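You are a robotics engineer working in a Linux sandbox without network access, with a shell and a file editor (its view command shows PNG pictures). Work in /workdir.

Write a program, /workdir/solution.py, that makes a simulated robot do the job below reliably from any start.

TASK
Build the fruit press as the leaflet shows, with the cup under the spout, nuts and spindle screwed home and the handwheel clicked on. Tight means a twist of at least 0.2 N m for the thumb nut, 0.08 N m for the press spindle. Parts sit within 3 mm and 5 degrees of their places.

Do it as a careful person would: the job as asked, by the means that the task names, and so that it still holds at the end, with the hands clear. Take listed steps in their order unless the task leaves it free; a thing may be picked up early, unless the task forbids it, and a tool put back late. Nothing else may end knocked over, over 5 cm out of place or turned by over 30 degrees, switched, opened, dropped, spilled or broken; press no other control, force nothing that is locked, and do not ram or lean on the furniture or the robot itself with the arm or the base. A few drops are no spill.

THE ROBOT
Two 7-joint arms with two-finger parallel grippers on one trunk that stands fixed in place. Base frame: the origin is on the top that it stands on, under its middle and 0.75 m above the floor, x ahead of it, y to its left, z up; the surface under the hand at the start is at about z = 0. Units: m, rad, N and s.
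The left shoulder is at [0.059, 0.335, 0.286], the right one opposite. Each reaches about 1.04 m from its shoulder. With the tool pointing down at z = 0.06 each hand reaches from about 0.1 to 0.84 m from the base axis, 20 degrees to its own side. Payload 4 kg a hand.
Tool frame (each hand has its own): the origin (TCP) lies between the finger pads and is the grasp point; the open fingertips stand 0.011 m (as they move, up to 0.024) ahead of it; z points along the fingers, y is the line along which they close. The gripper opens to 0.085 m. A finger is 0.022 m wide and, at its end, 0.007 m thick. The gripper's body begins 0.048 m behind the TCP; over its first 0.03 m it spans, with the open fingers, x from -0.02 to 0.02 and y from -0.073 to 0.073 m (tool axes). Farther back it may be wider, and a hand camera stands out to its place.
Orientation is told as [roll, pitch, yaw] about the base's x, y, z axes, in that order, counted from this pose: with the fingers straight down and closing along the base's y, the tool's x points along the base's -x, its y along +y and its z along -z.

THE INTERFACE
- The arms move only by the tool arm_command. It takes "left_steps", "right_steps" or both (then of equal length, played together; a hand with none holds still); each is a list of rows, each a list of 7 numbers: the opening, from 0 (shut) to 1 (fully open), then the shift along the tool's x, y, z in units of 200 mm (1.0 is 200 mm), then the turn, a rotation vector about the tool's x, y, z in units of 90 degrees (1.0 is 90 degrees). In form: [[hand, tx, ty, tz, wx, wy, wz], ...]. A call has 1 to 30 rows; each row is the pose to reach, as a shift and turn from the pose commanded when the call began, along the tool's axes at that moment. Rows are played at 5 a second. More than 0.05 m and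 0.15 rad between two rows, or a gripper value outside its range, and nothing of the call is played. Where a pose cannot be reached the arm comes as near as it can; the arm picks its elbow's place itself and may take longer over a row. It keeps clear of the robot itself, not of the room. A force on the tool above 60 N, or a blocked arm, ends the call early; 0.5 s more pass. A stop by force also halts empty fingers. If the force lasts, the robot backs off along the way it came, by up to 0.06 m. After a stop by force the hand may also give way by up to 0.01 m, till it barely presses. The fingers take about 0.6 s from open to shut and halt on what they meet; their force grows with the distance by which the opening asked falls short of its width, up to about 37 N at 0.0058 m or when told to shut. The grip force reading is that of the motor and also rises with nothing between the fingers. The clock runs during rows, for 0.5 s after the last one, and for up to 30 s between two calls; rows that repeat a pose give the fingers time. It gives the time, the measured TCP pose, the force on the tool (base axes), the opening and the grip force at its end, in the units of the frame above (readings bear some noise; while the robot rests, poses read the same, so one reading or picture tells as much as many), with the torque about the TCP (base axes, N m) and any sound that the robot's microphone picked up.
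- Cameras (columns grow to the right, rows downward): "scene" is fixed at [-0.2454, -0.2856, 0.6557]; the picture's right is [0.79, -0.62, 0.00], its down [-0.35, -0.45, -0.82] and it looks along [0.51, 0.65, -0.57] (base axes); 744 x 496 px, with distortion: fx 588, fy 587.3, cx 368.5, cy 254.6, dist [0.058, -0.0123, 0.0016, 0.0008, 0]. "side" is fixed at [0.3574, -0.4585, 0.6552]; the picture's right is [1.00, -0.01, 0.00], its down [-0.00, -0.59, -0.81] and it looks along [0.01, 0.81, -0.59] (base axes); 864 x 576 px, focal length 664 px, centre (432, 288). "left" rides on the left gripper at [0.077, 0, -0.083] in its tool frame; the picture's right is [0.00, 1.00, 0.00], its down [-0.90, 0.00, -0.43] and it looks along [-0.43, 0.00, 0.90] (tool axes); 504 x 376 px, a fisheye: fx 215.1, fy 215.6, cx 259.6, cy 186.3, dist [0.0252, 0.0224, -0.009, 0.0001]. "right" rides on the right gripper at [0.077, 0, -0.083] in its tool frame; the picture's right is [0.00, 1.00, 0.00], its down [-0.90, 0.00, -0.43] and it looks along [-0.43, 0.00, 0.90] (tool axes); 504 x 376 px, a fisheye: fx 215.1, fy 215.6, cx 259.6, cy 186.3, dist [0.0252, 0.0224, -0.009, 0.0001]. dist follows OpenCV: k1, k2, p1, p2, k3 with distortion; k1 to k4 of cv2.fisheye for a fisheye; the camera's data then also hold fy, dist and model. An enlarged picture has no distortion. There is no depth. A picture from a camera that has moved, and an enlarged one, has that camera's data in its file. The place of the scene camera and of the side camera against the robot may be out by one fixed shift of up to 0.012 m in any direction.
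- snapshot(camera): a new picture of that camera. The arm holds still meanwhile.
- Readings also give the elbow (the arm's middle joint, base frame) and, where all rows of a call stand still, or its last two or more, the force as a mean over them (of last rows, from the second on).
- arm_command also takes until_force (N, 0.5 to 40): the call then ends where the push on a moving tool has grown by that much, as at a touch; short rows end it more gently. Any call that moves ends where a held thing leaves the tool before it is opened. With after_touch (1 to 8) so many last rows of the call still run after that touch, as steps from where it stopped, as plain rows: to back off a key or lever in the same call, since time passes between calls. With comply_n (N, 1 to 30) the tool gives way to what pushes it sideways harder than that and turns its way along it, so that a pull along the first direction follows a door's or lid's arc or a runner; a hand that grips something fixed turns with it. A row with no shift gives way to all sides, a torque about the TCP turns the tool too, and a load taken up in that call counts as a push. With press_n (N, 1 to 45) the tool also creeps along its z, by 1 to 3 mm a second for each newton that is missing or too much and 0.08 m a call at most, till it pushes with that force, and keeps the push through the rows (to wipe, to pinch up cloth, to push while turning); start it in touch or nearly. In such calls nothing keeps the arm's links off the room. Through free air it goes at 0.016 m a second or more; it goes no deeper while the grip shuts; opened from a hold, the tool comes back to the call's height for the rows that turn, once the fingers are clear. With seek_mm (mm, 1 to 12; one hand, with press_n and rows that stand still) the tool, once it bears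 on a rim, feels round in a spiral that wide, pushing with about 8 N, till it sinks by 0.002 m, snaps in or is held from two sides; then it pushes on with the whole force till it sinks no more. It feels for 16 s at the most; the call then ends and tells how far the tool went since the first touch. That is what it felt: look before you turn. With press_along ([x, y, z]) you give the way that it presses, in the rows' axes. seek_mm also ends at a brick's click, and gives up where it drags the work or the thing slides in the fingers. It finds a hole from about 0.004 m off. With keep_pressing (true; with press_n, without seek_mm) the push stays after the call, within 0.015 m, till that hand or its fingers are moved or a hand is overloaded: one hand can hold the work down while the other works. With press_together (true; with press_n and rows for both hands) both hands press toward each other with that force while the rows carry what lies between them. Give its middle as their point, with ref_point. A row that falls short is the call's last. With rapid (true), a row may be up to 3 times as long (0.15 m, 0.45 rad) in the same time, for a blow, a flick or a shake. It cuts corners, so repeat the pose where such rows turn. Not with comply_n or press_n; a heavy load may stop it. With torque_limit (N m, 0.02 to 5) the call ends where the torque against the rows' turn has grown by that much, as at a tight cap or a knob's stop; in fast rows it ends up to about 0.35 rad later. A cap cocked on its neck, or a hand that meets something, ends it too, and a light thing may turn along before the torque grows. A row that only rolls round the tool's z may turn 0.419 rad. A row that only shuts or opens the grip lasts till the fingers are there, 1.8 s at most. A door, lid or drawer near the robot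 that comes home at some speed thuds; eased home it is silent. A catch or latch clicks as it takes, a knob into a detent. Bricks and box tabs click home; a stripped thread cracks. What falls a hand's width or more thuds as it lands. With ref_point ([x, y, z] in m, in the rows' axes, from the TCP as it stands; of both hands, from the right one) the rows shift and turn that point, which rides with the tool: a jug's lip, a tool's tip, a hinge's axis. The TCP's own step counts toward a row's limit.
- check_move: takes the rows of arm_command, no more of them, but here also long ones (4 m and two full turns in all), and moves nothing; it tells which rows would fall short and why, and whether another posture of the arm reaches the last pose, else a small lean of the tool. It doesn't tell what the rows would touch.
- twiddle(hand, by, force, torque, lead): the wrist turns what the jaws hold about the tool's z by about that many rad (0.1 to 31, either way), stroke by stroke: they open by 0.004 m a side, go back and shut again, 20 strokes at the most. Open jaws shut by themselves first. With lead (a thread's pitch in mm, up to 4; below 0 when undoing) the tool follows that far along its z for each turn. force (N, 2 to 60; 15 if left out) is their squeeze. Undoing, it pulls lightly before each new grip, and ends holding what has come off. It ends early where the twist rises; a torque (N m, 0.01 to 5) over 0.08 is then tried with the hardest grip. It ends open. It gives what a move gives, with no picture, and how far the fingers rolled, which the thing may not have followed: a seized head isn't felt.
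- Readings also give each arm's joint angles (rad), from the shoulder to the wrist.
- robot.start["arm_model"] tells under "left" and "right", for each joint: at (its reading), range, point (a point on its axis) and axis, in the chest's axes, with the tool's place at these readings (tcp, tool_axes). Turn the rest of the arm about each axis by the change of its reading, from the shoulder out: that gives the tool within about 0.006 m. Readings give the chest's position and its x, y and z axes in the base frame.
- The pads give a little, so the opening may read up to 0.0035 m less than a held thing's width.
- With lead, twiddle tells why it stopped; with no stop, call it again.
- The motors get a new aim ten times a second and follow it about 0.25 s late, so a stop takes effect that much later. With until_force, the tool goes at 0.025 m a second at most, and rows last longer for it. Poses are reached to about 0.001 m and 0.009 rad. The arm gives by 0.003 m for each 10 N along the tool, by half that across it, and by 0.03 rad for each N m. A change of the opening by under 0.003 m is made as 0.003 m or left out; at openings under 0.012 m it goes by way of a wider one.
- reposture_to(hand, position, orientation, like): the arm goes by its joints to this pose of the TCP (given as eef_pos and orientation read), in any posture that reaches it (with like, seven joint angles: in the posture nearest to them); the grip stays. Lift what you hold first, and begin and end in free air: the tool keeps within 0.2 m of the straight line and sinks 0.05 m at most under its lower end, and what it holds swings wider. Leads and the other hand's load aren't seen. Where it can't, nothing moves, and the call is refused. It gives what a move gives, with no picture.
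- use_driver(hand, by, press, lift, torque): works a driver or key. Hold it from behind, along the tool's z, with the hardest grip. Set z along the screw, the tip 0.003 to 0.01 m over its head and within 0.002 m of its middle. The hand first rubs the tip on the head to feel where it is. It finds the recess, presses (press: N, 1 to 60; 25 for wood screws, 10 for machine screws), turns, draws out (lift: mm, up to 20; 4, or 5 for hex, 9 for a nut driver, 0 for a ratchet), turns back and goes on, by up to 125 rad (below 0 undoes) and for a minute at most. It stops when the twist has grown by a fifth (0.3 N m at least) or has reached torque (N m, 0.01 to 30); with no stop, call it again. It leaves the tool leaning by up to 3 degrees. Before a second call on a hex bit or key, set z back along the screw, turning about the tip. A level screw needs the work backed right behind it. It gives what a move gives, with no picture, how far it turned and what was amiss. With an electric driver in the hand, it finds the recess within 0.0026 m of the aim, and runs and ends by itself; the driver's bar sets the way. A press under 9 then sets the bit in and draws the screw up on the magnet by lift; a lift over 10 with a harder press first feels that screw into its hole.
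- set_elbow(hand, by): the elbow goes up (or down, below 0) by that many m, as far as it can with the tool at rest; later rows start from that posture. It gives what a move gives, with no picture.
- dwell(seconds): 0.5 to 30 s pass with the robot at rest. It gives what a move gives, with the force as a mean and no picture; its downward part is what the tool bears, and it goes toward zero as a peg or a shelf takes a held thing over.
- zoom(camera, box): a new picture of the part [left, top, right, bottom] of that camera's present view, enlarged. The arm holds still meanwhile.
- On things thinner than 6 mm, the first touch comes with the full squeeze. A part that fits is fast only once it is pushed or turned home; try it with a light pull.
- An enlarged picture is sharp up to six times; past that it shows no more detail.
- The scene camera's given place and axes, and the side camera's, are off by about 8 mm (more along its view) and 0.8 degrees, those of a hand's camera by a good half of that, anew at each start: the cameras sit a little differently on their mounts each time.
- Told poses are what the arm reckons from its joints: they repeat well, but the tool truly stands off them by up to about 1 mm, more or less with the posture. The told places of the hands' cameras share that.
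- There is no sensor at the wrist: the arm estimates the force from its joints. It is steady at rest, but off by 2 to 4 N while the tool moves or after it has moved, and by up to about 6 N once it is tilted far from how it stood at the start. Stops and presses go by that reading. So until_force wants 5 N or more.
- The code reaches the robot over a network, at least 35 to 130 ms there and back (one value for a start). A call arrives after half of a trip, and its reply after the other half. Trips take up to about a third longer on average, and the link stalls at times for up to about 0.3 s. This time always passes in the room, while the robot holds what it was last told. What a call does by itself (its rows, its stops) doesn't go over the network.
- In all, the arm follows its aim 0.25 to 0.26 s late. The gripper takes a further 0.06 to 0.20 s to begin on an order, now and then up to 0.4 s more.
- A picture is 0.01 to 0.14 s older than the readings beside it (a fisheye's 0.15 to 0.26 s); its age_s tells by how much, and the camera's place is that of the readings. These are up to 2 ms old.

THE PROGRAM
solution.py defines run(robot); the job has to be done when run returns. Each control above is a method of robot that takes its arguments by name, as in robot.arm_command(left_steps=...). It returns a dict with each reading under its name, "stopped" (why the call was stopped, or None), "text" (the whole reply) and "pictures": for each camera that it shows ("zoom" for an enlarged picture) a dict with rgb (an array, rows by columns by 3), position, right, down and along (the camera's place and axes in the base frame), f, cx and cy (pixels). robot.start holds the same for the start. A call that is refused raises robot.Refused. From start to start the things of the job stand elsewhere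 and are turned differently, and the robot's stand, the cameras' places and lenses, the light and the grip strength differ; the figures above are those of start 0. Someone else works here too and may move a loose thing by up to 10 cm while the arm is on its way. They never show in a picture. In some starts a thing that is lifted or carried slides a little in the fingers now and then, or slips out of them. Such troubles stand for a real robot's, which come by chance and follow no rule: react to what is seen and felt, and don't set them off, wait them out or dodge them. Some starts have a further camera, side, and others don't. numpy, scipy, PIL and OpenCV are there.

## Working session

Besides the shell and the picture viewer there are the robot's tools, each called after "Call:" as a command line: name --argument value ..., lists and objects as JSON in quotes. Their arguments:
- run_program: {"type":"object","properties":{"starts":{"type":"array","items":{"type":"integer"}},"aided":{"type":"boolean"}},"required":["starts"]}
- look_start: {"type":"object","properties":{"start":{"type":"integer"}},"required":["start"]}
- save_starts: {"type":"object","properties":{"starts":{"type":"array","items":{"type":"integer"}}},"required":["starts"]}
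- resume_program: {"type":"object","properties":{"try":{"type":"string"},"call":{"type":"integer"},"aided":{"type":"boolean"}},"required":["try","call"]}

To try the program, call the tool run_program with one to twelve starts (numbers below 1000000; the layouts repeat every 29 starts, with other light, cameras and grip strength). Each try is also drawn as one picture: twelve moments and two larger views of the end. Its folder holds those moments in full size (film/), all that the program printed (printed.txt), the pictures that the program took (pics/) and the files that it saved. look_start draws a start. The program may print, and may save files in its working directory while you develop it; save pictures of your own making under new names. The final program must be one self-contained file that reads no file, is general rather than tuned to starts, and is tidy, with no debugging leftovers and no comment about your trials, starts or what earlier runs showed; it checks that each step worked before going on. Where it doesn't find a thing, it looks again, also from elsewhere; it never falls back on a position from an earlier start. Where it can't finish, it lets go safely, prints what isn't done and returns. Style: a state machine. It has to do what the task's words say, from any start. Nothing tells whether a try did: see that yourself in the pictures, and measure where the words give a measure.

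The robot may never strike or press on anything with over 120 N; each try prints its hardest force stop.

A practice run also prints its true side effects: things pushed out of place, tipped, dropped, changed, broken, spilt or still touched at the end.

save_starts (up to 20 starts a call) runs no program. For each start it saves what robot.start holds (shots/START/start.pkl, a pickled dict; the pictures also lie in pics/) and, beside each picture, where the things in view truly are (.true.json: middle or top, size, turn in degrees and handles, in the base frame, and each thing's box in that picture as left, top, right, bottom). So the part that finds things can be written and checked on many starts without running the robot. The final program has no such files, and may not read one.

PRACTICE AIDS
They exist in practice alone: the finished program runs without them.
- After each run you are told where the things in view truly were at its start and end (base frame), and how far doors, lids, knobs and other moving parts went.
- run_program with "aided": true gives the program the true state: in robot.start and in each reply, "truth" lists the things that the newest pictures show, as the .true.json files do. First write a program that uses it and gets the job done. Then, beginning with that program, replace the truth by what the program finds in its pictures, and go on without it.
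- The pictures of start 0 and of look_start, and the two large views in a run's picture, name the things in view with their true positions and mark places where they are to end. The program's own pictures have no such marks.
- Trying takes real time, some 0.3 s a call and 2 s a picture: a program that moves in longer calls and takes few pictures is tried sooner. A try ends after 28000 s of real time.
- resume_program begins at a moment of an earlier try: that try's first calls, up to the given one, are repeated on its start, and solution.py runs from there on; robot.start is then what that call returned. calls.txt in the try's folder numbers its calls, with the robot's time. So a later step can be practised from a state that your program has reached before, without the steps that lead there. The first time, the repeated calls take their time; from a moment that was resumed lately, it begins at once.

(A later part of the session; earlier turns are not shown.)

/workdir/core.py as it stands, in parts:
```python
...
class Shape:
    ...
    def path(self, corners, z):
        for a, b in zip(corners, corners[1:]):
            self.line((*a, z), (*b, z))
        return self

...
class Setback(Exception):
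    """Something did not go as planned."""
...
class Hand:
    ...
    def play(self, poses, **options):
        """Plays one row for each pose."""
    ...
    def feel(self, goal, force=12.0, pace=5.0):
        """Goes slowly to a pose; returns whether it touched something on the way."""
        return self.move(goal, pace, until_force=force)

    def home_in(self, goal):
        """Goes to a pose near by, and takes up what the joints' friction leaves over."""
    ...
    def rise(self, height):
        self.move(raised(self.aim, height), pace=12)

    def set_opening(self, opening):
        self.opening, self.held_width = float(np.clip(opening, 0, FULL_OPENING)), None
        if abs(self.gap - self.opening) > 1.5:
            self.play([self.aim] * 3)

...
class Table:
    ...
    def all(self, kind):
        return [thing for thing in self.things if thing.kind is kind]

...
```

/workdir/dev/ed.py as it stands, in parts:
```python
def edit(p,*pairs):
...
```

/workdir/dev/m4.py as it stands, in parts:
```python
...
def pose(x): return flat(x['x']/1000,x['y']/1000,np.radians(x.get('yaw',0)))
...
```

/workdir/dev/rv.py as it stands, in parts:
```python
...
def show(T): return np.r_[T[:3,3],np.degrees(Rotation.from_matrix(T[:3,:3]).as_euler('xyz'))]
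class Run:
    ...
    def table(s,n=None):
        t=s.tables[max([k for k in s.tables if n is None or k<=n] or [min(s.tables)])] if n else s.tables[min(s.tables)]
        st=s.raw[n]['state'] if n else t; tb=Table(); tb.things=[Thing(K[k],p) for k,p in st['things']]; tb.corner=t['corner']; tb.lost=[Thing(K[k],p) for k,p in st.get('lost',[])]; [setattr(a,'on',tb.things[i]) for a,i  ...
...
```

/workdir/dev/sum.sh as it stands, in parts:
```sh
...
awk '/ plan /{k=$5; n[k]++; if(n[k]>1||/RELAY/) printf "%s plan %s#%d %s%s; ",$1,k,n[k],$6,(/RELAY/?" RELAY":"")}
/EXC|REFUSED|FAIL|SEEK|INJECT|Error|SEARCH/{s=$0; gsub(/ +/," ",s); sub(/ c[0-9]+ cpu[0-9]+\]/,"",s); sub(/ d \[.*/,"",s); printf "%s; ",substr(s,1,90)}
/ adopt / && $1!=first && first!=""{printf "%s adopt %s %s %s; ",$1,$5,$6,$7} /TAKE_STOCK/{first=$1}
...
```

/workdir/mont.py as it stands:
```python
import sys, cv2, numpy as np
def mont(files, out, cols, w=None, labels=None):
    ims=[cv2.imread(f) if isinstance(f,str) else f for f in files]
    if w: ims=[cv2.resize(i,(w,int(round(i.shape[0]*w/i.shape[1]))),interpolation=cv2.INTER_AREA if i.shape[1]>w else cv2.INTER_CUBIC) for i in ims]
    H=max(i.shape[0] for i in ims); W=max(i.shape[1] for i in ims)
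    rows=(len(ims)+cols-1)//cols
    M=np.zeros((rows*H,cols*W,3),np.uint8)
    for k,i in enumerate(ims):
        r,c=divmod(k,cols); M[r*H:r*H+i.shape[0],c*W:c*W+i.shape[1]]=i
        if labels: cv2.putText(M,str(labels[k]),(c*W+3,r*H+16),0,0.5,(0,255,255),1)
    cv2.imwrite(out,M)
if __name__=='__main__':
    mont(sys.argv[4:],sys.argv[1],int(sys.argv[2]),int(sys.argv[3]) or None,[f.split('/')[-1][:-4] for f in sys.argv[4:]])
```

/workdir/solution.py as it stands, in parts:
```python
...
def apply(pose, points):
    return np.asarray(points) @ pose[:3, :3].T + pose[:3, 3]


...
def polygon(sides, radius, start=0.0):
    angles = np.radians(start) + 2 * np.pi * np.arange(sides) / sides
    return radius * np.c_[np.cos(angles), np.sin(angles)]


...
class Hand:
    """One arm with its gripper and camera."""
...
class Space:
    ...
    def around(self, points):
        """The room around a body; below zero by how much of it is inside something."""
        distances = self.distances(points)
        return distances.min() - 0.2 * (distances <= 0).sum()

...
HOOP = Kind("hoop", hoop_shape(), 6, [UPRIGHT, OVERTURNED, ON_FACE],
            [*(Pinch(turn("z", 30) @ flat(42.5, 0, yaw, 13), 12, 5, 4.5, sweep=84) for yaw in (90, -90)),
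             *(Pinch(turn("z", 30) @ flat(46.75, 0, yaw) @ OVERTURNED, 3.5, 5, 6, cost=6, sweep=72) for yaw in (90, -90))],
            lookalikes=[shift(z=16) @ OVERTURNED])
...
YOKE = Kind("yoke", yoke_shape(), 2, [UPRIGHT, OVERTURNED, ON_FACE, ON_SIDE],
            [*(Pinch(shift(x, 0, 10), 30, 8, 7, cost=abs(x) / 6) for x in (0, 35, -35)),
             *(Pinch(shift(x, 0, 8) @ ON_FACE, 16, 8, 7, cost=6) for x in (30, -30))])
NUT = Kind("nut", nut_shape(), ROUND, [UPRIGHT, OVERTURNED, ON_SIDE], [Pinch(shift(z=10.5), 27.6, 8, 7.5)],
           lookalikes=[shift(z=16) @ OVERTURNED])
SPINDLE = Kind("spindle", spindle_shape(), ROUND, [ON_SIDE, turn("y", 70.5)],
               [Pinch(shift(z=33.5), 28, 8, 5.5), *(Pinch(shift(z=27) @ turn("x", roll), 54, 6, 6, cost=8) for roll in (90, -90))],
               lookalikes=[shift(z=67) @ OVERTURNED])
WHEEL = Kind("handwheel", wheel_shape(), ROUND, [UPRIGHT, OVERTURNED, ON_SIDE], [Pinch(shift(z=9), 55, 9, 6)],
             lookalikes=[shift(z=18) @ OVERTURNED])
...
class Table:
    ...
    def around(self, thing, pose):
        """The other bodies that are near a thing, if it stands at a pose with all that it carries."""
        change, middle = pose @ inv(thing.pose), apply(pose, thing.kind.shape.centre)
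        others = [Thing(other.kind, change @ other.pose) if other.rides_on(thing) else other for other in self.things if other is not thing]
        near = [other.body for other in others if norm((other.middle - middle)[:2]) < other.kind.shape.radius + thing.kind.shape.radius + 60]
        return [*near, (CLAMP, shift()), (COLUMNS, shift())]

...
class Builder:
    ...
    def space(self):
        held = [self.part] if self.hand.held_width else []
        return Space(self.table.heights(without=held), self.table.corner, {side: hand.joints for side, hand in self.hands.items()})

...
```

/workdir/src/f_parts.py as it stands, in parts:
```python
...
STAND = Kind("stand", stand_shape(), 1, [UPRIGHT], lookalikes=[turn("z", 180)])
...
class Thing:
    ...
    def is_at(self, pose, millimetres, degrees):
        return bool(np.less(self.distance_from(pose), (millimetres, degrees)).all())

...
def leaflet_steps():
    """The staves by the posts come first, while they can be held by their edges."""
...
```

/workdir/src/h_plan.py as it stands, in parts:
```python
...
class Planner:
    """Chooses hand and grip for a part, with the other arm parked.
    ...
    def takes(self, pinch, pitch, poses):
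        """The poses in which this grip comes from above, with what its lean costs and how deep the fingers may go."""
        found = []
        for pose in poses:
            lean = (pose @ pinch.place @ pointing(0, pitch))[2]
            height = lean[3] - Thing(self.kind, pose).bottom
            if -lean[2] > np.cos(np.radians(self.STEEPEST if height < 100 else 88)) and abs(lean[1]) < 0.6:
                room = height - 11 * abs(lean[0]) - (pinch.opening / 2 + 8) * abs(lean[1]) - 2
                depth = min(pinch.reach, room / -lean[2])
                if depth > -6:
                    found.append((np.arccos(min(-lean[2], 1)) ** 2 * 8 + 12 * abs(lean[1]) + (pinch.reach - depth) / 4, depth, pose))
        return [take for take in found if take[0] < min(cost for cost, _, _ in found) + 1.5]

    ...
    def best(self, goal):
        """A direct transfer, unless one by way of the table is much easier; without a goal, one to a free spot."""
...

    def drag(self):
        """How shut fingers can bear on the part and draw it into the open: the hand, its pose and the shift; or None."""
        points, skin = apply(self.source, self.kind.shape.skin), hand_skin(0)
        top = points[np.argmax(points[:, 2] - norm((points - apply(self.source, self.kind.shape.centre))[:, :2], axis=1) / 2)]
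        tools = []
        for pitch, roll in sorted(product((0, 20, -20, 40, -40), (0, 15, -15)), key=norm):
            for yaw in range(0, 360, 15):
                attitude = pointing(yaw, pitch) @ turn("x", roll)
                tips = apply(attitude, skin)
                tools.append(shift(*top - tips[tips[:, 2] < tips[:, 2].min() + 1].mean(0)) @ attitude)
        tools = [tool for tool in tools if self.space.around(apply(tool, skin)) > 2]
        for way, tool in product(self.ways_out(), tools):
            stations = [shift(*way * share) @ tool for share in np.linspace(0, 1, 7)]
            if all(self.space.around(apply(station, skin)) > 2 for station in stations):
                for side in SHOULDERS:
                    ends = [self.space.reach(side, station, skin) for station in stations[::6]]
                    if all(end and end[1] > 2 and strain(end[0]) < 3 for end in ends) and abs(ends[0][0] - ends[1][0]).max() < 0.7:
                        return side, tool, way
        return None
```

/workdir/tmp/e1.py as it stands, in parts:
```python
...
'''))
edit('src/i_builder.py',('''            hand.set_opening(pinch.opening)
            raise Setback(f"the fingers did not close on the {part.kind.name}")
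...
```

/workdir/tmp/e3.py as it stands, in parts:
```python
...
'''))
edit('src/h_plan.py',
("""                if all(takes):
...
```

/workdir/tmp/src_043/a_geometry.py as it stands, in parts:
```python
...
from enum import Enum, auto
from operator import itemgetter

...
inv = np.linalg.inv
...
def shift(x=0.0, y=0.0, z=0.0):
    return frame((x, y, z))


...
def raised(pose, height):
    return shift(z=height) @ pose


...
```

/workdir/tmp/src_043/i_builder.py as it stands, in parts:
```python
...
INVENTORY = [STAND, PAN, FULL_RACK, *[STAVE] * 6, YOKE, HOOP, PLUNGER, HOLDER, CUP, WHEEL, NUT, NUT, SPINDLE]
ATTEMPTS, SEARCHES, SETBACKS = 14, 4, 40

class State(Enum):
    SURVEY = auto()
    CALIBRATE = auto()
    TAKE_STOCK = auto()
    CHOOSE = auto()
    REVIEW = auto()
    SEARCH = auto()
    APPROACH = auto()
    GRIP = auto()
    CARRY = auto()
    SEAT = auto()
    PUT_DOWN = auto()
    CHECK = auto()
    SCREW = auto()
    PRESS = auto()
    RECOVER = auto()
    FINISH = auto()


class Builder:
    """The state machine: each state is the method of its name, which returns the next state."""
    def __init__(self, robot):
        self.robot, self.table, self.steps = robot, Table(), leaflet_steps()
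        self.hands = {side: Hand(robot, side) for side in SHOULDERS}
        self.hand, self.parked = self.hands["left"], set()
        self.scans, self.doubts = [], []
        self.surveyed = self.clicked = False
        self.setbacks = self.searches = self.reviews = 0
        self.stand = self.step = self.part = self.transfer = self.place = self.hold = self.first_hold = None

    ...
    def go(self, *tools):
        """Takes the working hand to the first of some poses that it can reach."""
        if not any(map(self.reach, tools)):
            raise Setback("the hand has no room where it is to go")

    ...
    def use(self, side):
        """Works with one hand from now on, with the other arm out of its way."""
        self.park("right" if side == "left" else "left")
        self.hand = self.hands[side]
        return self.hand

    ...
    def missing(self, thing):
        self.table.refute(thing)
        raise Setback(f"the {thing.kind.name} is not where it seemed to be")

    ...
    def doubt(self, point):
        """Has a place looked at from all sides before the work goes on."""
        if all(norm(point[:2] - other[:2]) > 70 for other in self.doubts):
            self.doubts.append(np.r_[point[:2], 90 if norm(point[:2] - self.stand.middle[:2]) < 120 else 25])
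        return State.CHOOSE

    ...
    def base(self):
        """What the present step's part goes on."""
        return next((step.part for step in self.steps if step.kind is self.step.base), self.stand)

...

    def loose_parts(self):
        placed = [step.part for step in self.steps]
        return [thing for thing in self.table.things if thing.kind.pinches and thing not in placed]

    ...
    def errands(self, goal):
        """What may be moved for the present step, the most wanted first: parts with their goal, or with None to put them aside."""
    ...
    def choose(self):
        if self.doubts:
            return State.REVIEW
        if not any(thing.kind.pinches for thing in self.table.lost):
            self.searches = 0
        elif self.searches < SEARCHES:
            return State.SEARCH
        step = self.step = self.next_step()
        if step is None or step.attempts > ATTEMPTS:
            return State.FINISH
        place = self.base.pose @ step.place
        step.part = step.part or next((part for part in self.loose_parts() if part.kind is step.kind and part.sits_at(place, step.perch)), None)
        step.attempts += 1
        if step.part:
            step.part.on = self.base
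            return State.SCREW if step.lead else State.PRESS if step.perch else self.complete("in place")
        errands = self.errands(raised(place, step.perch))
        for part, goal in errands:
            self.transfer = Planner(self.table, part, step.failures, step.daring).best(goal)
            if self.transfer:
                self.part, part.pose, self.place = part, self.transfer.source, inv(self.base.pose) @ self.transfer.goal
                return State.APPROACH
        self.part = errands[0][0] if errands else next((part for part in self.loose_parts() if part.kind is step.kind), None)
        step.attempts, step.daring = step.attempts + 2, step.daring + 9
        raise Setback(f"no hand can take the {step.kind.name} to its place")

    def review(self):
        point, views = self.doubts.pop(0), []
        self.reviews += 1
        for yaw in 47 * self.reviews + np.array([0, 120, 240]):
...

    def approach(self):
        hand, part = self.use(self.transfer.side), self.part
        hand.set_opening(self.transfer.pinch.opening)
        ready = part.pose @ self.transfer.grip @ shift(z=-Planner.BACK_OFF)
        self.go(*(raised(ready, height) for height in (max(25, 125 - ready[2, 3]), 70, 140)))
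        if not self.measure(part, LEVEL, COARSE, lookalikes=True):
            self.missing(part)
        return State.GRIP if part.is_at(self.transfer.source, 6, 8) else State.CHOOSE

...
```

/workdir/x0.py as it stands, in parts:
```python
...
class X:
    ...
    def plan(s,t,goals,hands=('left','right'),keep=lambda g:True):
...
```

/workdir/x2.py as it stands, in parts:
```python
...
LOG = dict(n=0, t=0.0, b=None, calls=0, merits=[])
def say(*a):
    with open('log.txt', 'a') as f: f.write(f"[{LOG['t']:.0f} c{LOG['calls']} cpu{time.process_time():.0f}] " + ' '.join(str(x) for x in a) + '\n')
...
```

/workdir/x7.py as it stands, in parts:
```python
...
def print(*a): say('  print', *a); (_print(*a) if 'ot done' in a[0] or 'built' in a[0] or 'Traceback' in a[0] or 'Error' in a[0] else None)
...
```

```bash
cd /workdir; export OMP_NUM_THREADS=1 OPENCV_FOR_THREADS_NUM=1; python3 - <<'E'
import sys; sys.path.insert(0,'dev')
from ed import edit
edit('src/a_geometry.py',('from operator import','from itertools import product\nfrom operator import'))
edit('src/i_builder.py',
('''    SEARCH = auto()
''','''    SEARCH = auto()
    DRAG = auto()
'''),
('ATTEMPTS, SEARCHES, SETBACKS = 14, 4, 40','ATTEMPTS, SEARCHES, DRAGS, SETBACKS = 16, 4, 3, 40'),
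('self.transfer = self.place = self.hold','self.transfer = self.way_out = self.place = self.hold'),
('''        errands = self.errands(raised(place, step.perch))
        for part, goal in errands:
            self.transfer = Planner(self.table, part, step.failures, step.daring).best(goal)
            if self.transfer:
                self.part, part.pose, self.place = part, self.transfer.source, inv(self.base.pose) @ self.transfer.goal
                return State.APPROACH
        self.part = errands[0][0] if errands else next((part for part in self.loose_parts() if part.kind is step.kind), None)
        step.attempts, step.daring = step.attempts + 2, step.daring + 9
        raise Setback(f"no hand can take the {step.kind.name} to its place")
''','''        errands = self.errands(raised(place, step.perch))
        plans = ((part, Planner(self.table, part, step.failures, step.daring).best(goal)) for part, goal in errands)
        wanted = errands[0][0] if errands else next((part for part in self.loose_parts() if part.kind is step.kind), None)
        self.part, self.transfer = next((plan for plan in plans if plan[1]), (wanted, None))
        self.way_out = self.part and self.is_stuck() and Planner(self.table, self.part).drag()
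        if self.way_out:
            return State.DRAG
        if not self.transfer:
            step.attempts, step.daring = step.attempts + 2, step.daring + 9
            raise Setback(f"no hand can take the {step.kind.name} to its place")
        self.part.pose, self.place = self.transfer.source, inv(self.base.pose) @ self.transfer.goal
        return State.APPROACH
'''),
('''    def loose_parts(self):
''','''    def is_stuck(self):
        """Whether the part lies low where no hand has a grip for it, or where grips have failed, so that dragging it is worth a try."""
        part, step = self.part, self.step
        failures = sum(part.is_at(failed.source, 15, 30) for failed in step.failures if failed.pinch in part.kind.pinches)
        return part.top < 45 and not part.on and step.drags < DRAGS and (failures > 1 or not self.transfer)

    def loose_parts(self):
'''),
('''    def approach(self):
''','''    def drag(self):
        side, tool, way = self.way_out
        hand, part = self.use(side), self.part
        self.step.drags += 1
        hand.set_opening(0)
        self.go(raised(tool, 60), raised(tool, 130))
        hand.home_in(raised(tool, 10))
        if not hand.feel(raised(hand.aim, -min(18, part.top)), force=6, pace=2.5):
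            self.missing(part)
        hand.play([shift(*way * row / 30) @ hand.aim for row in range(1, 31)], press_n=7, press_along=(-hand.aim[2, :3]).tolist())
        hand.rise(60)
        part.pose = shift(*way) @ part.pose
        return self.doubt(part.middle)

    def approach(self):
'''))
E
python3 build.py src_run.py; cat > dev/dg.py <<'E'
# dg.py RUN:n ... : what choose does at a logged state
import sys,time; sys.path.insert(0,'/workdir/dev')
from rv import *
from multiprocessing import Pool
def job(a):
    r,_,n=a.partition(':'); t0=time.process_time(); tb=Run(r).table(int(n)); out=[]
    b=Builder.__new__(Builder); b.table=tb; b.steps=leaflet_steps(); b.stand=tb.all(STAND)[0]; b.doubts=[]; b.searches=99; b.transfer=None
    b.doubt=lambda p: State.CHOOSE
    import core; core.print=lambda *a: None
    for s in b.steps:
        b.step=s
        if b.base is None: break
        place=b.base.pose@s.place
        p=next((p for p in b.loose_parts() if p.kind is s.kind and p.on and p.is_at(place,4,6)),None)
        if p: s.part,s.done=p,True
    first=None
    for _ in range(9):
        try: r=b.choose()
        except Setback as e: out.append('SETBACK'); continue
        first=first or b.step
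        if r is State.FINISH or b.step is not first: break
        if r is State.APPROACH:
            t=b.transfer; lean=lambda P: round(np.degrees(np.arccos(min(1,-(P@t.grip)[2,2]))))
            out.append(f"{b.part.kind.name} {t.side[0]} {t.cost:.0f} w{t.pinch.width:g} {lean(t.source)}/{lean(t.goal)}"+('' if t.final else ' RELAY'))
            if len(out)==1 and b.part.top<45:
                d=Planner(tb,b.part).drag(); out.append(f'(drag would be {d and (d[0],show(d[1]).round(),d[2].round())})')
            b.part.pose=t.goal; b.part.on=None
        if r is State.DRAG:
            side,tool,way=b.way_out; out.append(f'DRAG {b.part.kind.name} {side} {show(tool).round()} {way.round()}'); b.part.pose=shift(*way)@b.part.pose; b.step.drags+=1
        if r in (State.SCREW,State.PRESS): break
        out[-1:]=[f'{o} {time.process_time()-t0:.0f}s' for o in out[-1:]]
    return f'{a}: '+'; '.join(out)
if __name__=='__main__':
    with Pool(2) as p:
        for s in p.imap(job,sys.argv[1:]): print(s,flush=True)
E
python3 dev/dg.py 044_start79:247 044_start80:272 044_start76:216 044_start71:226
```

```text
2184 lines
044_start79:247: DRAG handwheel left [459. 323.  47. 180.   0. -30.] [ -0. -80.   0.] 13s; handwheel r 29 w55 18/54 RELAY 23s; handwheel l 12 w55 54/36 23s
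044_start80:272: DRAG handwheel left [503.  19.  45. 180. -20. 180.] [ -0. -80.   0.] 15s; DRAG handwheel left [ 505.  -61.   43. -180.    0. -120.] [ -60. -104.    0.] 27s; handwheel l 28 w55 47/42 RELAY 29s; handwheel r 13 w55 42/48 30s
044_start76:216: spindle l 49 w54 20/24 RELAY; (drag would be ('left', array([475., 556.,  58., 165.,  20.,  60.]), array([-60., 104.,   0.]))) 39s; spindle l 11 w28 42/48 39s
044_start71:226: spindle r 24 w10.6 6/13 RELAY; (drag would be ('left', array([242.,   7.,  50., 180.,   0., 180.]), array([-77., -21.,   0.]))) 7s; spindle l 7 w28 34/36 7s
```

```bash
cd /workdir; export OMP_NUM_THREADS=1 OPENCV_FOR_THREADS_NUM=1; python3 - <<'E'
import sys; sys.path.insert(0,'dev')
from ed import edit
edit('src/h_plan.py',('''                if depth > -6:
''','''                if depth > (-6 if abs(lean[1]) < 0.2 else 0):
'''))
E
cat > x8.py <<'E'

# ---- development: drag loose parts about on the open table
RNG = np.random.default_rng()
def print(*a): say('  print', *a)
TODO = [WHEEL, SPINDLE, NUT, SPINDLE, HOOP, YOKE, WHEEL]
_ways = Planner.ways_out
def ways_out(s):
    skin = apply(s.source, s.kind.shape.skin); found = []
    for heading in RNG.permutation(polygon(24, 1)):
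        if all(s.space.around(skin + np.r_[l * heading, 0]) > 0 for l in range(10, 61, 10)) and s.source[0, 3] + 60 * heading[0] > 110: found.append(np.r_[60 * heading, 0])
    return found
Planner.ways_out = ways_out
_product = product
def product(a, b):
    out = list(_product(a, b))
    return [[(0, 0)], [(20, 0)], [(-40, 0)], [(20, 15)]][RNG.integers(4)] if a == (0, 20, -20, 40, -40) else out
_drag = Builder.drag
_play = Hand.play
def play(s, poses, **k):
    r = _play(s, poses, **k)
    if 'press_n' in k or 'until_force' in k: say('   play', list(k)[0], show(s.tool), s.reply[s.side + '_force'], s.reply['text'][:0])
    return r
Hand.play = play
def choose(s):
    if s.doubts: return State.REVIEW
    if LOG.get('was') is not None:
        was, way = LOG.pop('was'); say('  DRAGGED', s.part.kind.name, 'asked', way, 'moved', s.part.middle - was, 'lost' * (s.part in s.table.lost), show(s.part.pose))
    s.step = s.steps[0]
    while TODO:
        parts = s.table.all(TODO.pop(0))
        if parts:
            s.part = parts[0]; s.way_out = Planner(s.table, s.part).drag()
            if s.way_out:
                LOG['was'] = s.part.middle, s.way_out[2]; say('  DRAG', s.part.kind.name, show(s.part.pose), s.way_out[0], show(s.way_out[1])); return State.DRAG
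    return State.FINISH
Builder.choose = choose
E
python3 build.py x2.py x8.py; python3 -m py_compile solution.py
```

```text
2184 lines
```

Call:
run_program --starts '[79,80,71]' --aided true

```text
start 79: the program ran to its end; ended at 588 s after 237 calls; force stops 0; side effects: none; picture: runs/045_start79/film.png
truly, at the start (base frame, m): press stand middle [0.345, 0.398, 0.101], turned -91.0 degrees; juice cup middle [0.33, 0.716, 0.02], turned 82.0 degrees; juice pan middle [0.418, 0.601, 0.012], turned -94.0 degrees; oak stave middle [0.265, 0.224, 0.047], turned -80.0 degrees; oak stave middle [0.278, 0.153, 0.047], turned -80.0 degrees; oak stave middle [0.305, 0.231, 0.047], turned -80.0 degrees; oak stave middle [0.317, 0.16, 0.047], turned -80.0 degrees; oak stave middle [0.344, 0.238, 0.047], turned -80.0 degrees; oak stave middle [0.357, 0.167, 0.047], turned -80.0 degrees; basket hoop middle [0.123, 0.634, 0.008], turned -14.0 degrees; press plunger middle [0.144, 0.181, 0.039], turned 139.0 degrees; press yoke middle [0.18, 0.397, 0.01], turned 73.0 degrees; thumb nut middle [0.275, 0.644, 0.008], turned -155.0 degrees; thumb nut middle [0.255, 0.08, 0.008], turned -37.0 degrees; press spindle middle [0.491, 0.044, 0.014], turned -49.0 degrees; handwheel middle [0.535, 0.146, 0.009], turned -95.0 degrees
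truly, at the end (base frame, m): press stand middle [0.345, 0.398, 0.101], turned -91.0 degrees; juice cup middle [0.33, 0.716, 0.02], turned 82.0 degrees; juice pan middle [0.418, 0.601, 0.012], turned -94.0 degrees; oak stave middle [0.265, 0.224, 0.047], turned -80.0 degrees; oak stave middle [0.278, 0.153, 0.047], turned -80.0 degrees; oak stave middle [0.305, 0.231, 0.047], turned -80.0 degrees; oak stave middle [0.317, 0.16, 0.047], turned -80.0 degrees; oak stave middle [0.344, 0.238, 0.047], turned -80.0 degrees; oak stave middle [0.357, 0.167, 0.047], turned -80.0 degrees; basket hoop middle [0.123, 0.634, 0.008], turned -14.0 degrees; press plunger middle [0.144, 0.181, 0.039], turned 139.0 degrees; press yoke middle [0.181, 0.397, 0.01], turned 73.0 degrees; thumb nut middle [0.325, 0.616, 0.008], turned -154.0 degrees; thumb nut middle [0.255, 0.08, 0.008], turned -37.0 degrees; press spindle middle [0.515, 0.061, 0.014], turned 24.0 degrees; handwheel middle [0.542, 0.115, 0.009], turned -96.0 degrees

start 80: the program ran to its end; ended at 533 s after 196 calls; force stops 0; side effects: none; picture: runs/045_start80/film.png
truly, at the start (base frame, m): press stand middle [0.375, 0.024, 0.101], turned -92.0 degrees; juice cup middle [0.257, 0.352, 0.02], turned -58.0 degrees; juice pan middle [0.433, 0.264, 0.012], turned -83.0 degrees; oak stave middle [0.181, -0.174, 0.047], turned -86.0 degrees; oak stave middle [0.186, -0.246, 0.047], turned -86.0 degrees; oak stave middle [0.22, -0.171, 0.047], turned -86.0 degrees; oak stave middle [0.226, -0.243, 0.047], turned -86.0 degrees; oak stave middle [0.26, -0.168, 0.047], turned -86.0 degrees; oak stave middle [0.265, -0.24, 0.047], turned -86.0 degrees; basket hoop middle [0.273, 0.21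, 0.008], turned -87.0 degrees; press plunger middle [0.368, -0.166, 0.039], turned -62.0 degrees; press yoke middle [0.227, 0.026, 0.01], turned -86.0 degrees; thumb nut middle [0.085, 0.016, 0.008], turned 27.0 degrees; thumb nut middle [0.494, -0.169, 0.008], turned -45.0 degrees; press spindle middle [0.338, -0.291, 0.014], turned 127.0 degrees; handwheel middle [0.567, -0.281, 0.009], turned -134.0 degrees
truly, at the end (base frame, m): press stand middle [0.375, 0.024, 0.101], turned -92.0 degrees; juice cup middle [0.257, 0.352, 0.02], turned -58.0 degrees; juice pan middle [0.433, 0.264, 0.012], turned -83.0 degrees; oak stave middle [0.181, -0.174, 0.047], turned -86.0 degrees; oak stave middle [0.186, -0.246, 0.047], turned -86.0 degrees; oak stave middle [0.22, -0.171, 0.047], turned -86.0 degrees; oak stave middle [0.226, -0.243, 0.047], turned -86.0 degrees; oak stave middle [0.26, -0.168, 0.047], turned -86.0 degrees; oak stave middle [0.265, -0.24, 0.047], turned -86.0 degrees; basket hoop middle [0.235, 0.224, 0.008], turned -93.0 degrees; press plunger middle [0.368, -0.166, 0.039], turned -62.0 degrees; press yoke middle [0.254, -0.023, 0.01], turned -87.0 degrees; thumb nut middle [0.085, 0.016, 0.008], turned 27.0 degrees; thumb nut middle [0.494, -0.169, 0.008], turned -45.0 degrees; press spindle middle [0.361, -0.287, 0.02], turned 28.0 degrees; handwheel middle [0.633, -0.345, 0.009], turned -135.0 degrees

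start 71: the program ran to its end; ended at 604 s after 207 calls; force stops 0; side effects: none; picture: runs/045_start71/film.png
truly, at the start (base frame, m): press stand middle [0.327, 0.057, 0.101], turned -91.0 degrees; juice cup middle [0.122, 0.236, 0.02], turned 154.0 degrees; juice pan middle [0.292, 0.254, 0.012], turned 0.0 degrees; oak stave middle [0.242, -0.094, 0.047], turned -91.0 degrees; oak stave middle [0.241, -0.166, 0.047], turned -91.0 degrees; oak stave middle [0.282, -0.094, 0.047], turned -91.0 degrees; oak stave middle [0.281, -0.166, 0.047], turned -91.0 degrees; oak stave middle [0.322, -0.095, 0.047], turned -91.0 degrees; oak stave middle [0.321, -0.167, 0.047], turned -91.0 degrees; basket hoop middle [0.233, 0.443, 0.008], turned 82.0 degrees; press plunger middle [0.391, -0.113, 0.039], turned -178.0 degrees; press yoke middle [0.13, 0.003, 0.01], turned 59.0 degrees; thumb nut middle [0.183, 0.131, 0.008], turned -154.0 degrees; thumb nut middle [0.086, 0.163, 0.008], turned -60.0 degrees; press spindle middle [0.176, -0.195, 0.014], turned 175.0 degrees; handwheel middle [0.531, -0.258, 0.009], turned 175.0 degrees
truly, at the end (base frame, m): press stand middle [0.327, 0.057, 0.101], turned -91.0 degrees; juice cup middle [0.122, 0.236, 0.02], turned 154.0 degrees; juice pan middle [0.292, 0.254, 0.012], turned 0.0 degrees; oak stave middle [0.242, -0.094, 0.047], turned -91.0 degrees; oak stave middle [0.241, -0.166, 0.047], turned -91.0 degrees; oak stave middle [0.282, -0.094, 0.047], turned -91.0 degrees; oak stave middle [0.281, -0.166, 0.047], turned -91.0 degrees; oak stave middle [0.322, -0.095, 0.047], turned -91.0 degrees; oak stave middle [0.321, -0.167, 0.047], turned -91.0 degrees; basket hoop middle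 [0.233, 0.443, 0.008], turned 82.0 degrees; press plunger middle [0.391, -0.113, 0.039], turned -178.0 degrees; press yoke middle [0.159, -0.048, 0.01], turned 56.0 degrees; thumb nut middle [0.183, 0.131, 0.008], turned -154.0 degrees; thumb nut middle [0.084, 0.166, 0.008], turned -53.0 degrees; press spindle middle [0.192, -0.164, 0.014], turned 70.0 degrees; handwheel middle [0.649, -0.276, 0.009], turned 175.0 degrees
```

```bash
cd /workdir; rm -rf runs/045*/pics; for d in runs/045*; do echo == $d; grep -E "DRAG|play|EXC|Error" $d/log.txt | grep -v "DRAG cup" | sed -E 's/ c[0-9]+ cpu[0-9]+//; s/ +/ /g' | cut -c1-150 | head -34; done
```

```text
== runs/045_start71
[131] DRAG handwheel [ 531.6 -258.6 -0. 0. 0. 7.5] left [ 524.8 -258.6 43.2 180. 40. 180. ]
[181] play until_force [ 524.4 -258.8 53.4 179.9 40. -179.8] [-1.1, -0.7, 1.7] 
[188] play until_force [ 525.4 -259.1 42.7 -179.9 40.2 179.9] [-3.5, 0.8, 1.3] 
[195] play press_n [ 584.7 -261.9 42.7 -179.5 40.4 180. ] [-4.7, 0.3, 6.7] 
[230] DRAGGED handwheel asked [60. 0. 0.] moved [60. 0. 0.] [ 591.6 -258.6 -0. 0. 0. 7.5]
[230] DRAG spindle [ 151. -194.8 14. -178. 90. 178. ] left [ 174.7 -196.6 54. 180. -20. 180. ]
[250] play until_force [ 175.1 -196.9 64.6 179.9 -20.1 179.8] [-0.2, 1.1, -0.5] 
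[257] play until_force [ 174.4 -197.1 53.9 -179.7 -19.7 179.6] [0.9, -0.3, 0.6] 
[263] play press_n [ 189.1 -141.7 25.9 -179.2 -19.7 179.4] [-2.2, -3.3, 6.8] 
[294] DRAGGED spindle asked [15.5 58. 0. ] moved [ 6.2 15.1 -3.1] [ 157.2 -179.5 10.1 76.6 82.8 72.2]
[294] DRAG nut [ 88.3 161.9 -0. 0. -0. -0. ] right [ 86.1 161.9 42. 180. -20. 180. ]
[333] play until_force [ 86.1 161.7 52.4 179.9 -20.1 179.9] [1.2, 0.1, 1.5] 
[340] play until_force [ 85.3 161.3 42.2 180. -20.1 179.9] [0.9, -1.7, 0.9] 
[347] play press_n [ 135. 134.7 26.1 179.7 -20.1 -179.7] [-4.2, -1.6, 7.6] 
[378] DRAGGED nut asked [ 52. -30. 0.] moved [-3.5 3.9 -0.6] [ 84.8 165.8 -0.6 -0. 0. -0. ]
[378] DRAG spindle [ 157.2 -179.5 10.1 76.6 82.8 72.2] left [ 175.8 -183.2 49.9 180. 40. 180. ]
[402] play until_force [ 175.6 -182.7 60.4 -180. 40. -179.9] [-2.0, 1.5, 0.4] 
[406] play until_force [ 174.8 -184. 51.3 -180. 39.9 -179.8] [-2.5, 1.8, -0.1] 
[413] play press_n [ 190. -129. 24.9 -179.1 40. -179.4] [-2.3, -4.4, 8.3] 
[445] DRAGGED spindle asked [15.5 58. 0. ] moved [ 9.2 17.1 0. ] [ 168. -155.1 10.2 84.4 74.6 64.5]
[445] DRAG yoke [131.2 2. -0.1 -0. 0. 59.1] left [131.2 2. 43.6 180. 0. 180. ]
[473] play until_force [131.6 1.7 53.5 180. 0.1 179.9] [-1.0, 0.1, 0.5] 
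[480] play until_force [ 131.5 2.6 43.7 -179.6 -0.2 -179.6] [-0.2, -0.3, 1.0] 
[486] play press_n [ 161.1 -51. 43.8 -179.6 -0.2 -179.6] [-2.6, -0.2, 6.0] 
[523] DRAGGED yoke asked [ 30. -52. 0.] moved [ 30. -52. 0.] [161.2 -49.9 -0.1 -0. 0. 59.1]
[523] DRAG handwheel [ 591.6 -258.6 -0. 0. 0. 7.5] left [ 584.8 -258.6 43.2 180. 40. 180. ]
[539] play until_force [ 584.4 -259. 53.1 -179.8 40. -179.8] [-1.6, 0.9, -0.2] 
[546] play until_force [ 585.2 -259.3 42.7 -179.6 40. -179.6] [-0.9, 0.3, 1.7] 
[553] play press_n [ 643.3 -276.4 42.5 -179.2 40.3 -179.3] [-5.2, 1.1, 6.9] 
[593] DRAGGED handwheel asked [ 58. -15.5 0. ] moved [ 58. -15.5 0. ] [ 649.5 -274.1 -0. 0. 0. 7.5]
== runs/045_start79
[102] DRAG handwheel [535.1 146.6 -0. 0. 0. 7.5] left [ 528.6 144.8 43.2 -180. 40. -165. ]
[148] play until_force [ 529. 144.5 53.9 179.8 40. -165.1] [0.3, -1.0, 2.1] 
[154] play until_force [ 529.4 144.8 43.2 179.9 40. -165. ] [-0.3, -0.4, 3.8] 
[161] play press_n [ 478.4 116.7 42.9 -180. 40.5 -164.8] [3.7, 1.3, 8.2] 
[184] DRAGGED handwheel asked [-52. -30. 0.] moved [-52. -30. 0.] [483.2 116.6 -0. 0. 0. 7.5]
[184] DRAG spindle [506. 23.3 14. 177.1 90. -53.8] left [ 487.7 43.2 54.9 -165. -20. -180. ]
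[206] play until_force [ 487.8 43. 64.8 -164.8 -19.9 179.6] [1.0, -0.9, 1.0] 
[211] play until_force [ 487.3 42.8 52.7 -165.2 -20.1 -180. ] [0.4, -2.0, 1.1] 
[218] play press_n [ 539.4 73.6 42.5 -165.1 -20. -180. ] [0.8, -1.2, 3.9] 
[249] DRAGGED spindle asked [52. 30. 0.] moved [24.7 19.7 -0.6] [528.7 41.5 13.4 -0.3 90. 123.5]
[249] DRAG nut [276.1 644.7 -0. 0. -0. -0. ] left [273.8 644.7 42. 180. -20. 180. ]
[271] play until_force [274.2 645. 51.9 179.9 -19.8 179.9] [0.3, -2.3, 1.0] 
[277] play until_force [ 274.4 644.3 41.8 -179.8 -20.4 179.8] [1.3, -2.3, 1.8] 
[284] play press_n [ 325. 615.9 42.2 -180. -20.5 179.9] [-1.7, -1.2, 6.5] 
[314] DRAGGED nut asked [ 52. -30. 0.] moved [ 52. -30. 0.] [328. 614.7 -0. 0. -0. -0. ]
[314] DRAG spindle [528.7 41.5 13.4 -0.3 90. 123.5] left [510.8 69. 52.6 180. 40. 120. ]
[326] play until_force [510.3 69.1 62.7 179.7 40.2 119.8] [1.0, 0.5, 3.3] 
[334] play until_force [513. 67.7 48.9 180. 40.4 120. ] [0.9, -1.9, 2.4] 
[340] play press_n [572.3 66.9 25.2 180. 40.5 119.9] [-1.3, -2.7, 7.2] 
[376] DRAGGED spindle asked [60. 0. 0.] moved [-0.1 0.5 -2. ] [528.6 42. 10.7 -73.7 85. 49.9]
[376] DRAG hoop [124.4 634.3 -0. 0. 0. 16.1] left [ 112.4 668.9 42.8 -165. -20. -180. ]
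[415] play until_force [ 112.7 669.6 53.3 -164.9 -20. -179.9] [2.3, -1.9, 2.5] 
[422] play until_force [ 113.2 668.6 39.1 -164.8 -20. 179.6] [1.6, -3.8, 5.7] 
[422] EXC Setback the hoop is not where it seemed to be
[452] DRAGGED hoop asked [58. 15.5 0. ] moved [0. 0. 0.] [124.4 634.3 -0. 0. 0. 16.1]
[452] DRAG yoke [181. 398.1 -0.1 -0. -0. 73.3] right [181. 391.3 45.1 180. 40. -90. ]
[474] play until_force [ 180.9 391.1 55.2 -179.9 40.1 -89.9] [0.9, -0.2, 0.1] 
[476] play until_force [180.1 391.2 40.5 179.9 39.9 -90. ] [-0.5, -2.5, 4.3] 
[476] EXC Setback the yoke is not where it seemed to be
[512] DRAGGED yoke asked [ -0. -60. 0.] moved [0. 0. 0.] [181. 398.1 -0.1 -0. -0. 73.3]
[512] DRAG handwheel [483.2 116.6 -0. 0. 0. 7.5] left [481. 116.6 44. 180. -20. 180. ]
[526] play until_force [ 480.4 117. 54.5 -179.7 -20.1 179.9] [1.5, -3.7, 1.2] 
[532] play until_force [ 481. 116.4 44.1 179.8 -19.9 -179.9] [0.7, -3.9, 2.2] 
[539] play press_n [540.7 115.6 43.8 180. -20. 180. ] [-2.0, -1.2, 9.5] 
== runs/045_start80
[122] DRAG handwheel [ 568.1 -281.5 -0. -0. -0. 7.5] right [ 567.4 -283.3 44.9 -165. -20. -120. ]
[174] play until_force [ 567.1 -283.2 54.9 -164.9 -20. -119.9] [-2.7, -1.6, -1.4] 
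[176] play until_force [ 567.2 -282.8 45.2 -164.9 -20. -119.9] [-1.1, -2.3, 0.2] 
[182] play press_n [ 620.9 -312.3 45.2 -165. -19.9 -120.3] [-2.8, -1.5, 8.9] 
[202] DRAGGED handwheel asked [ 52. -30. 0.] moved [ 52. -30. 0.] [ 620.1 -311.5 -0. -0. -0. 7.5]
[202] DRAG spindle [ 321.6 -268.8 14. -1.7 90. -54.7] right [ 335. -289.6 54. 180. -20. 180. ]
[215] play until_force [ 334.9 -289.3 63.8 180. -19.9 179.9] [-1.6, -0.9, -0.8] 
[220] play until_force [ 334.1 -289.3 54.1 180. -19.9 179.9] [-1.4, -1.2, 0.4] 
[227] play press_n [ 362.4 -240. 26.7 -179.6 -20.2 179.8] [-5.4, -3.4, 9.6] 
[260] DRAGGED spindle asked [30. 52. 0.] moved [ 8.9 11.2 -1.7] [ 328.7 -261.2 3.2 0. 70.5 -45. ]
[260] DRAG spindle [ 328.7 -261.2 3.2 0. 70.5 -45. ] right [ 352.7 -285.2 53.8 180. 0. 75. ]
[272] play until_force [ 352.7 -285. 64.3 179.8 0. 74.9] [-0.8, -0.5, 0.0] 
[278] play until_force [ 352.7 -285. 55.2 179.8 0.2 74.9] [-2.8, -1.6, 1.6] 
[285] play press_n [ 403.1 -313.9 24.6 -179.9 0. 75.1] [-6.5, 0.2, 9.0] 
[315] DRAGGED spindle asked [ 52. -30. 0.] moved [ -52.2 -185.3 110.6] [ 305.4 -452.5 144.9 -179.1 36.5 50.2]
[315] DRAG hoop [272.3 211.1 -0. -0. 0. 2.7] left [ 272.1 174.5 42.9 -165. -20. -180. ]
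[355] play until_force [ 272.6 174.4 52.6 -165. -20.1 -180. ] [-1.0, 0.0, 0.8] 
[362] play until_force [ 271.9 174.5 42.5 -165.1 -20. -180. ] [-1.6, 1.0, 0.8] 
[368] play press_n [ 221.2 203.2 36.1 -164.9 -20. -179.9] [3.5, -1.2, 8.5] 
[398] DRAGGED hoop asked [-52. 30. 0.] moved [-37.1 13.5 -0.1] [235.2 224.7 -0.2 0. -0. 56.9]
[398] DRAG yoke [227.1 26.9 -0. 0. -0. 93.6] left [224.9 26.9 46. 180. -20. 180. ]
[411] play until_force [ 224.8 26.5 56.4 -180. -20.3 -179.9] [-0.4, -0.2, 1.6] 
[418] play until_force [ 224.5 26.8 44.4 -179.9 -19.9 -179.7] [0.6, -1.5, 2.5] 
[424] play press_n [ 254.2 -24.2 43.6 179.8 -20.3 -179.8] [-0.2, 2.7, 6.5] 
[462] DRAGGED yoke asked [ 30. -52. 0.] moved [ 30. -52. 0.] [257.1 -25.1 -0. 0. -0. 93.6]
[462] DRAG handwheel [ 620.1 -311.5 -0. -0. -0. 7.5] right [ 619.5 -313.7 44. -180. -20. -105. ]
[482] play until_force [ 619.3 -313.7 54.1 -180. -20. -105. ] [-2.1, -0.2, 0.7] 
[484] play until_force [ 618.9 -313.7 45.1 -180. -20. -105. ] [-2.7, -0.1, -0.1] 
[490] play press_n [ 635.7 -370.8 41.3 -179.8 -19.8 -105.1] [-2.2, 2.7, 6.0] 
[528] DRAGGED handwheel asked [ 15.5 -58. 0. ] moved [ 14.7 -33.4 -0.6] [ 634.7 -345. -0.6 0. -0. -0. ]
```

```bash
cd /workdir; export OMP_NUM_THREADS=1 OPENCV_FOR_THREADS_NUM=1; grep -A12 "^\[285" runs/045_start80/log.txt | cut -c1-200 | head -16; n=$(grep -A12 "^\[285" runs/045_start80/log.txt | grep -m1 views | sed 's/.*views \[//; s/[],]//g'); python3 dev/rv.py 045_start80 $(for k in $n; do echo r$k; done)
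```

```text
[285 c124 cpu60]    play press_n [ 403.1 -313.9   24.6 -179.9    0.    75.1] [-6.5, 0.2, 9.0] 
[286 c125 cpu60] REVIEW cup right [ 398.8 -309.3   25. ]
[315 c134 cpu62]   views [54, 55, 56]
[315 c134 cpu62]   v56 many holder OK 0.91  d [-1.1  0.5 -1.   0.   0.  -0. ] -> [ 425.5 -264.3   -1.     0.     0.     7.5]
[315 c134 cpu62]   v56 many plunger OK 0.94  d [ 0.5  0.8 -2.1  0.1 -0.   0. ] -> [ 367.9 -164.8   -2.1    0.1   -0.     1.8]
[315 c134 cpu62]   v56 many spindle FAIL 0.02 (0.02 0.02 of 4) d [-3.1 -1.9  1.5  0.6  1.6 -0. ] -> [ 379.6 -292.8    6.7    0.6   72.1  -44.9]
[315 c134 cpu76]   adopt True spindle 0.65 [ 305.4 -452.5  144.9 -179.1   36.5   50.2] next ['0.58', '0.58']
[315 c134 cpu76]   DRAGGED spindle asked [ 52. -30.   0.] moved [ -52.2 -185.3  110.6]  [ 305.4 -452.5  144.9 -179.1   36.5   50.2]
[315 c134 cpu76]   DRAG hoop [272.3 211.1  -0.   -0.    0.    2.7] left [ 272.1  174.5   42.9 -165.   -20.  -180. ]
[315 c134 cpu76] DRAG cup right 
[355 c141 cpu76]    play until_force [ 272.6  174.4   52.6 -165.   -20.1 -180. ] [-1.0, 0.0, 0.8] 
[362 c146 cpu76]   stop arm_command stopped in row 7 (left hand): the force on the tool changed by as much as was asked; the commanded pose now li heard None
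[362 c146 cpu76]    play until_force [ 271.9  174.5   42.5 -165.1  -20.  -180. ] [-1.6, 1.0, 0.8] 
```

View /workdir/tmp/m.png

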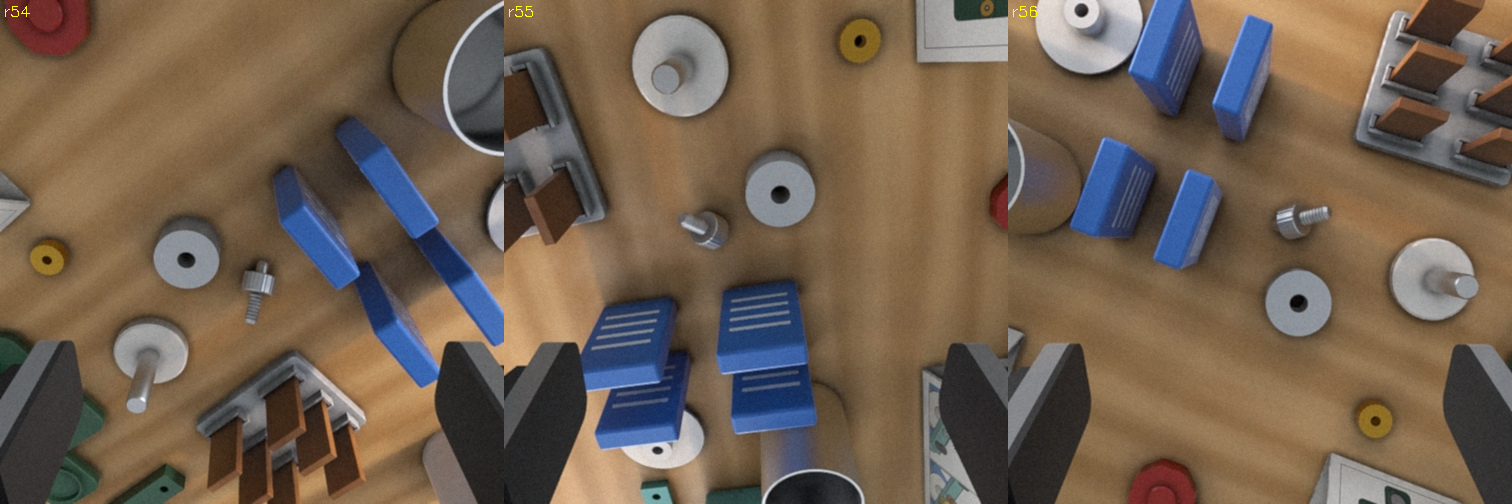

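```bash
cd /workdir; ls; wc -l src/*; cat build.py; cat src_run.py
```

```text
__pycache__
build.py
core.py
dev
dev0.py
dev1.py
ex1.py
ex2.py
ex3.py
ex4.py
ex5.py
mont.py
pics
runs
shots
solution.py
src
src_run.py
start0
tmp
x0.py
x1.py
x2.py
x3.py
x4.py
x5.py
x6.py
x7.py
x8.py
   105 src/a_geometry.py
   263 src/b_shapes.py
   274 src/c_vision.py
   172 src/d_arms.py
   137 src/e_space.py
   181 src/f_parts.py
   309 src/g_search.py
   192 src/h_plan.py
   551 src/i_builder.py
  2184 total
import glob,sys
src=''.join(open(f).read() for f in sorted(glob.glob('/workdir/src/*.py')))
open('/workdir/core.py','w').write(src)
extra=''.join('\n'+open(f).read() for f in sys.argv[1:])
open('/workdir/solution.py','w').write(src.rstrip('\n')+'\n'+extra)
print(len(src.splitlines()),'lines')

def run(robot):
    Builder(robot).run()
```

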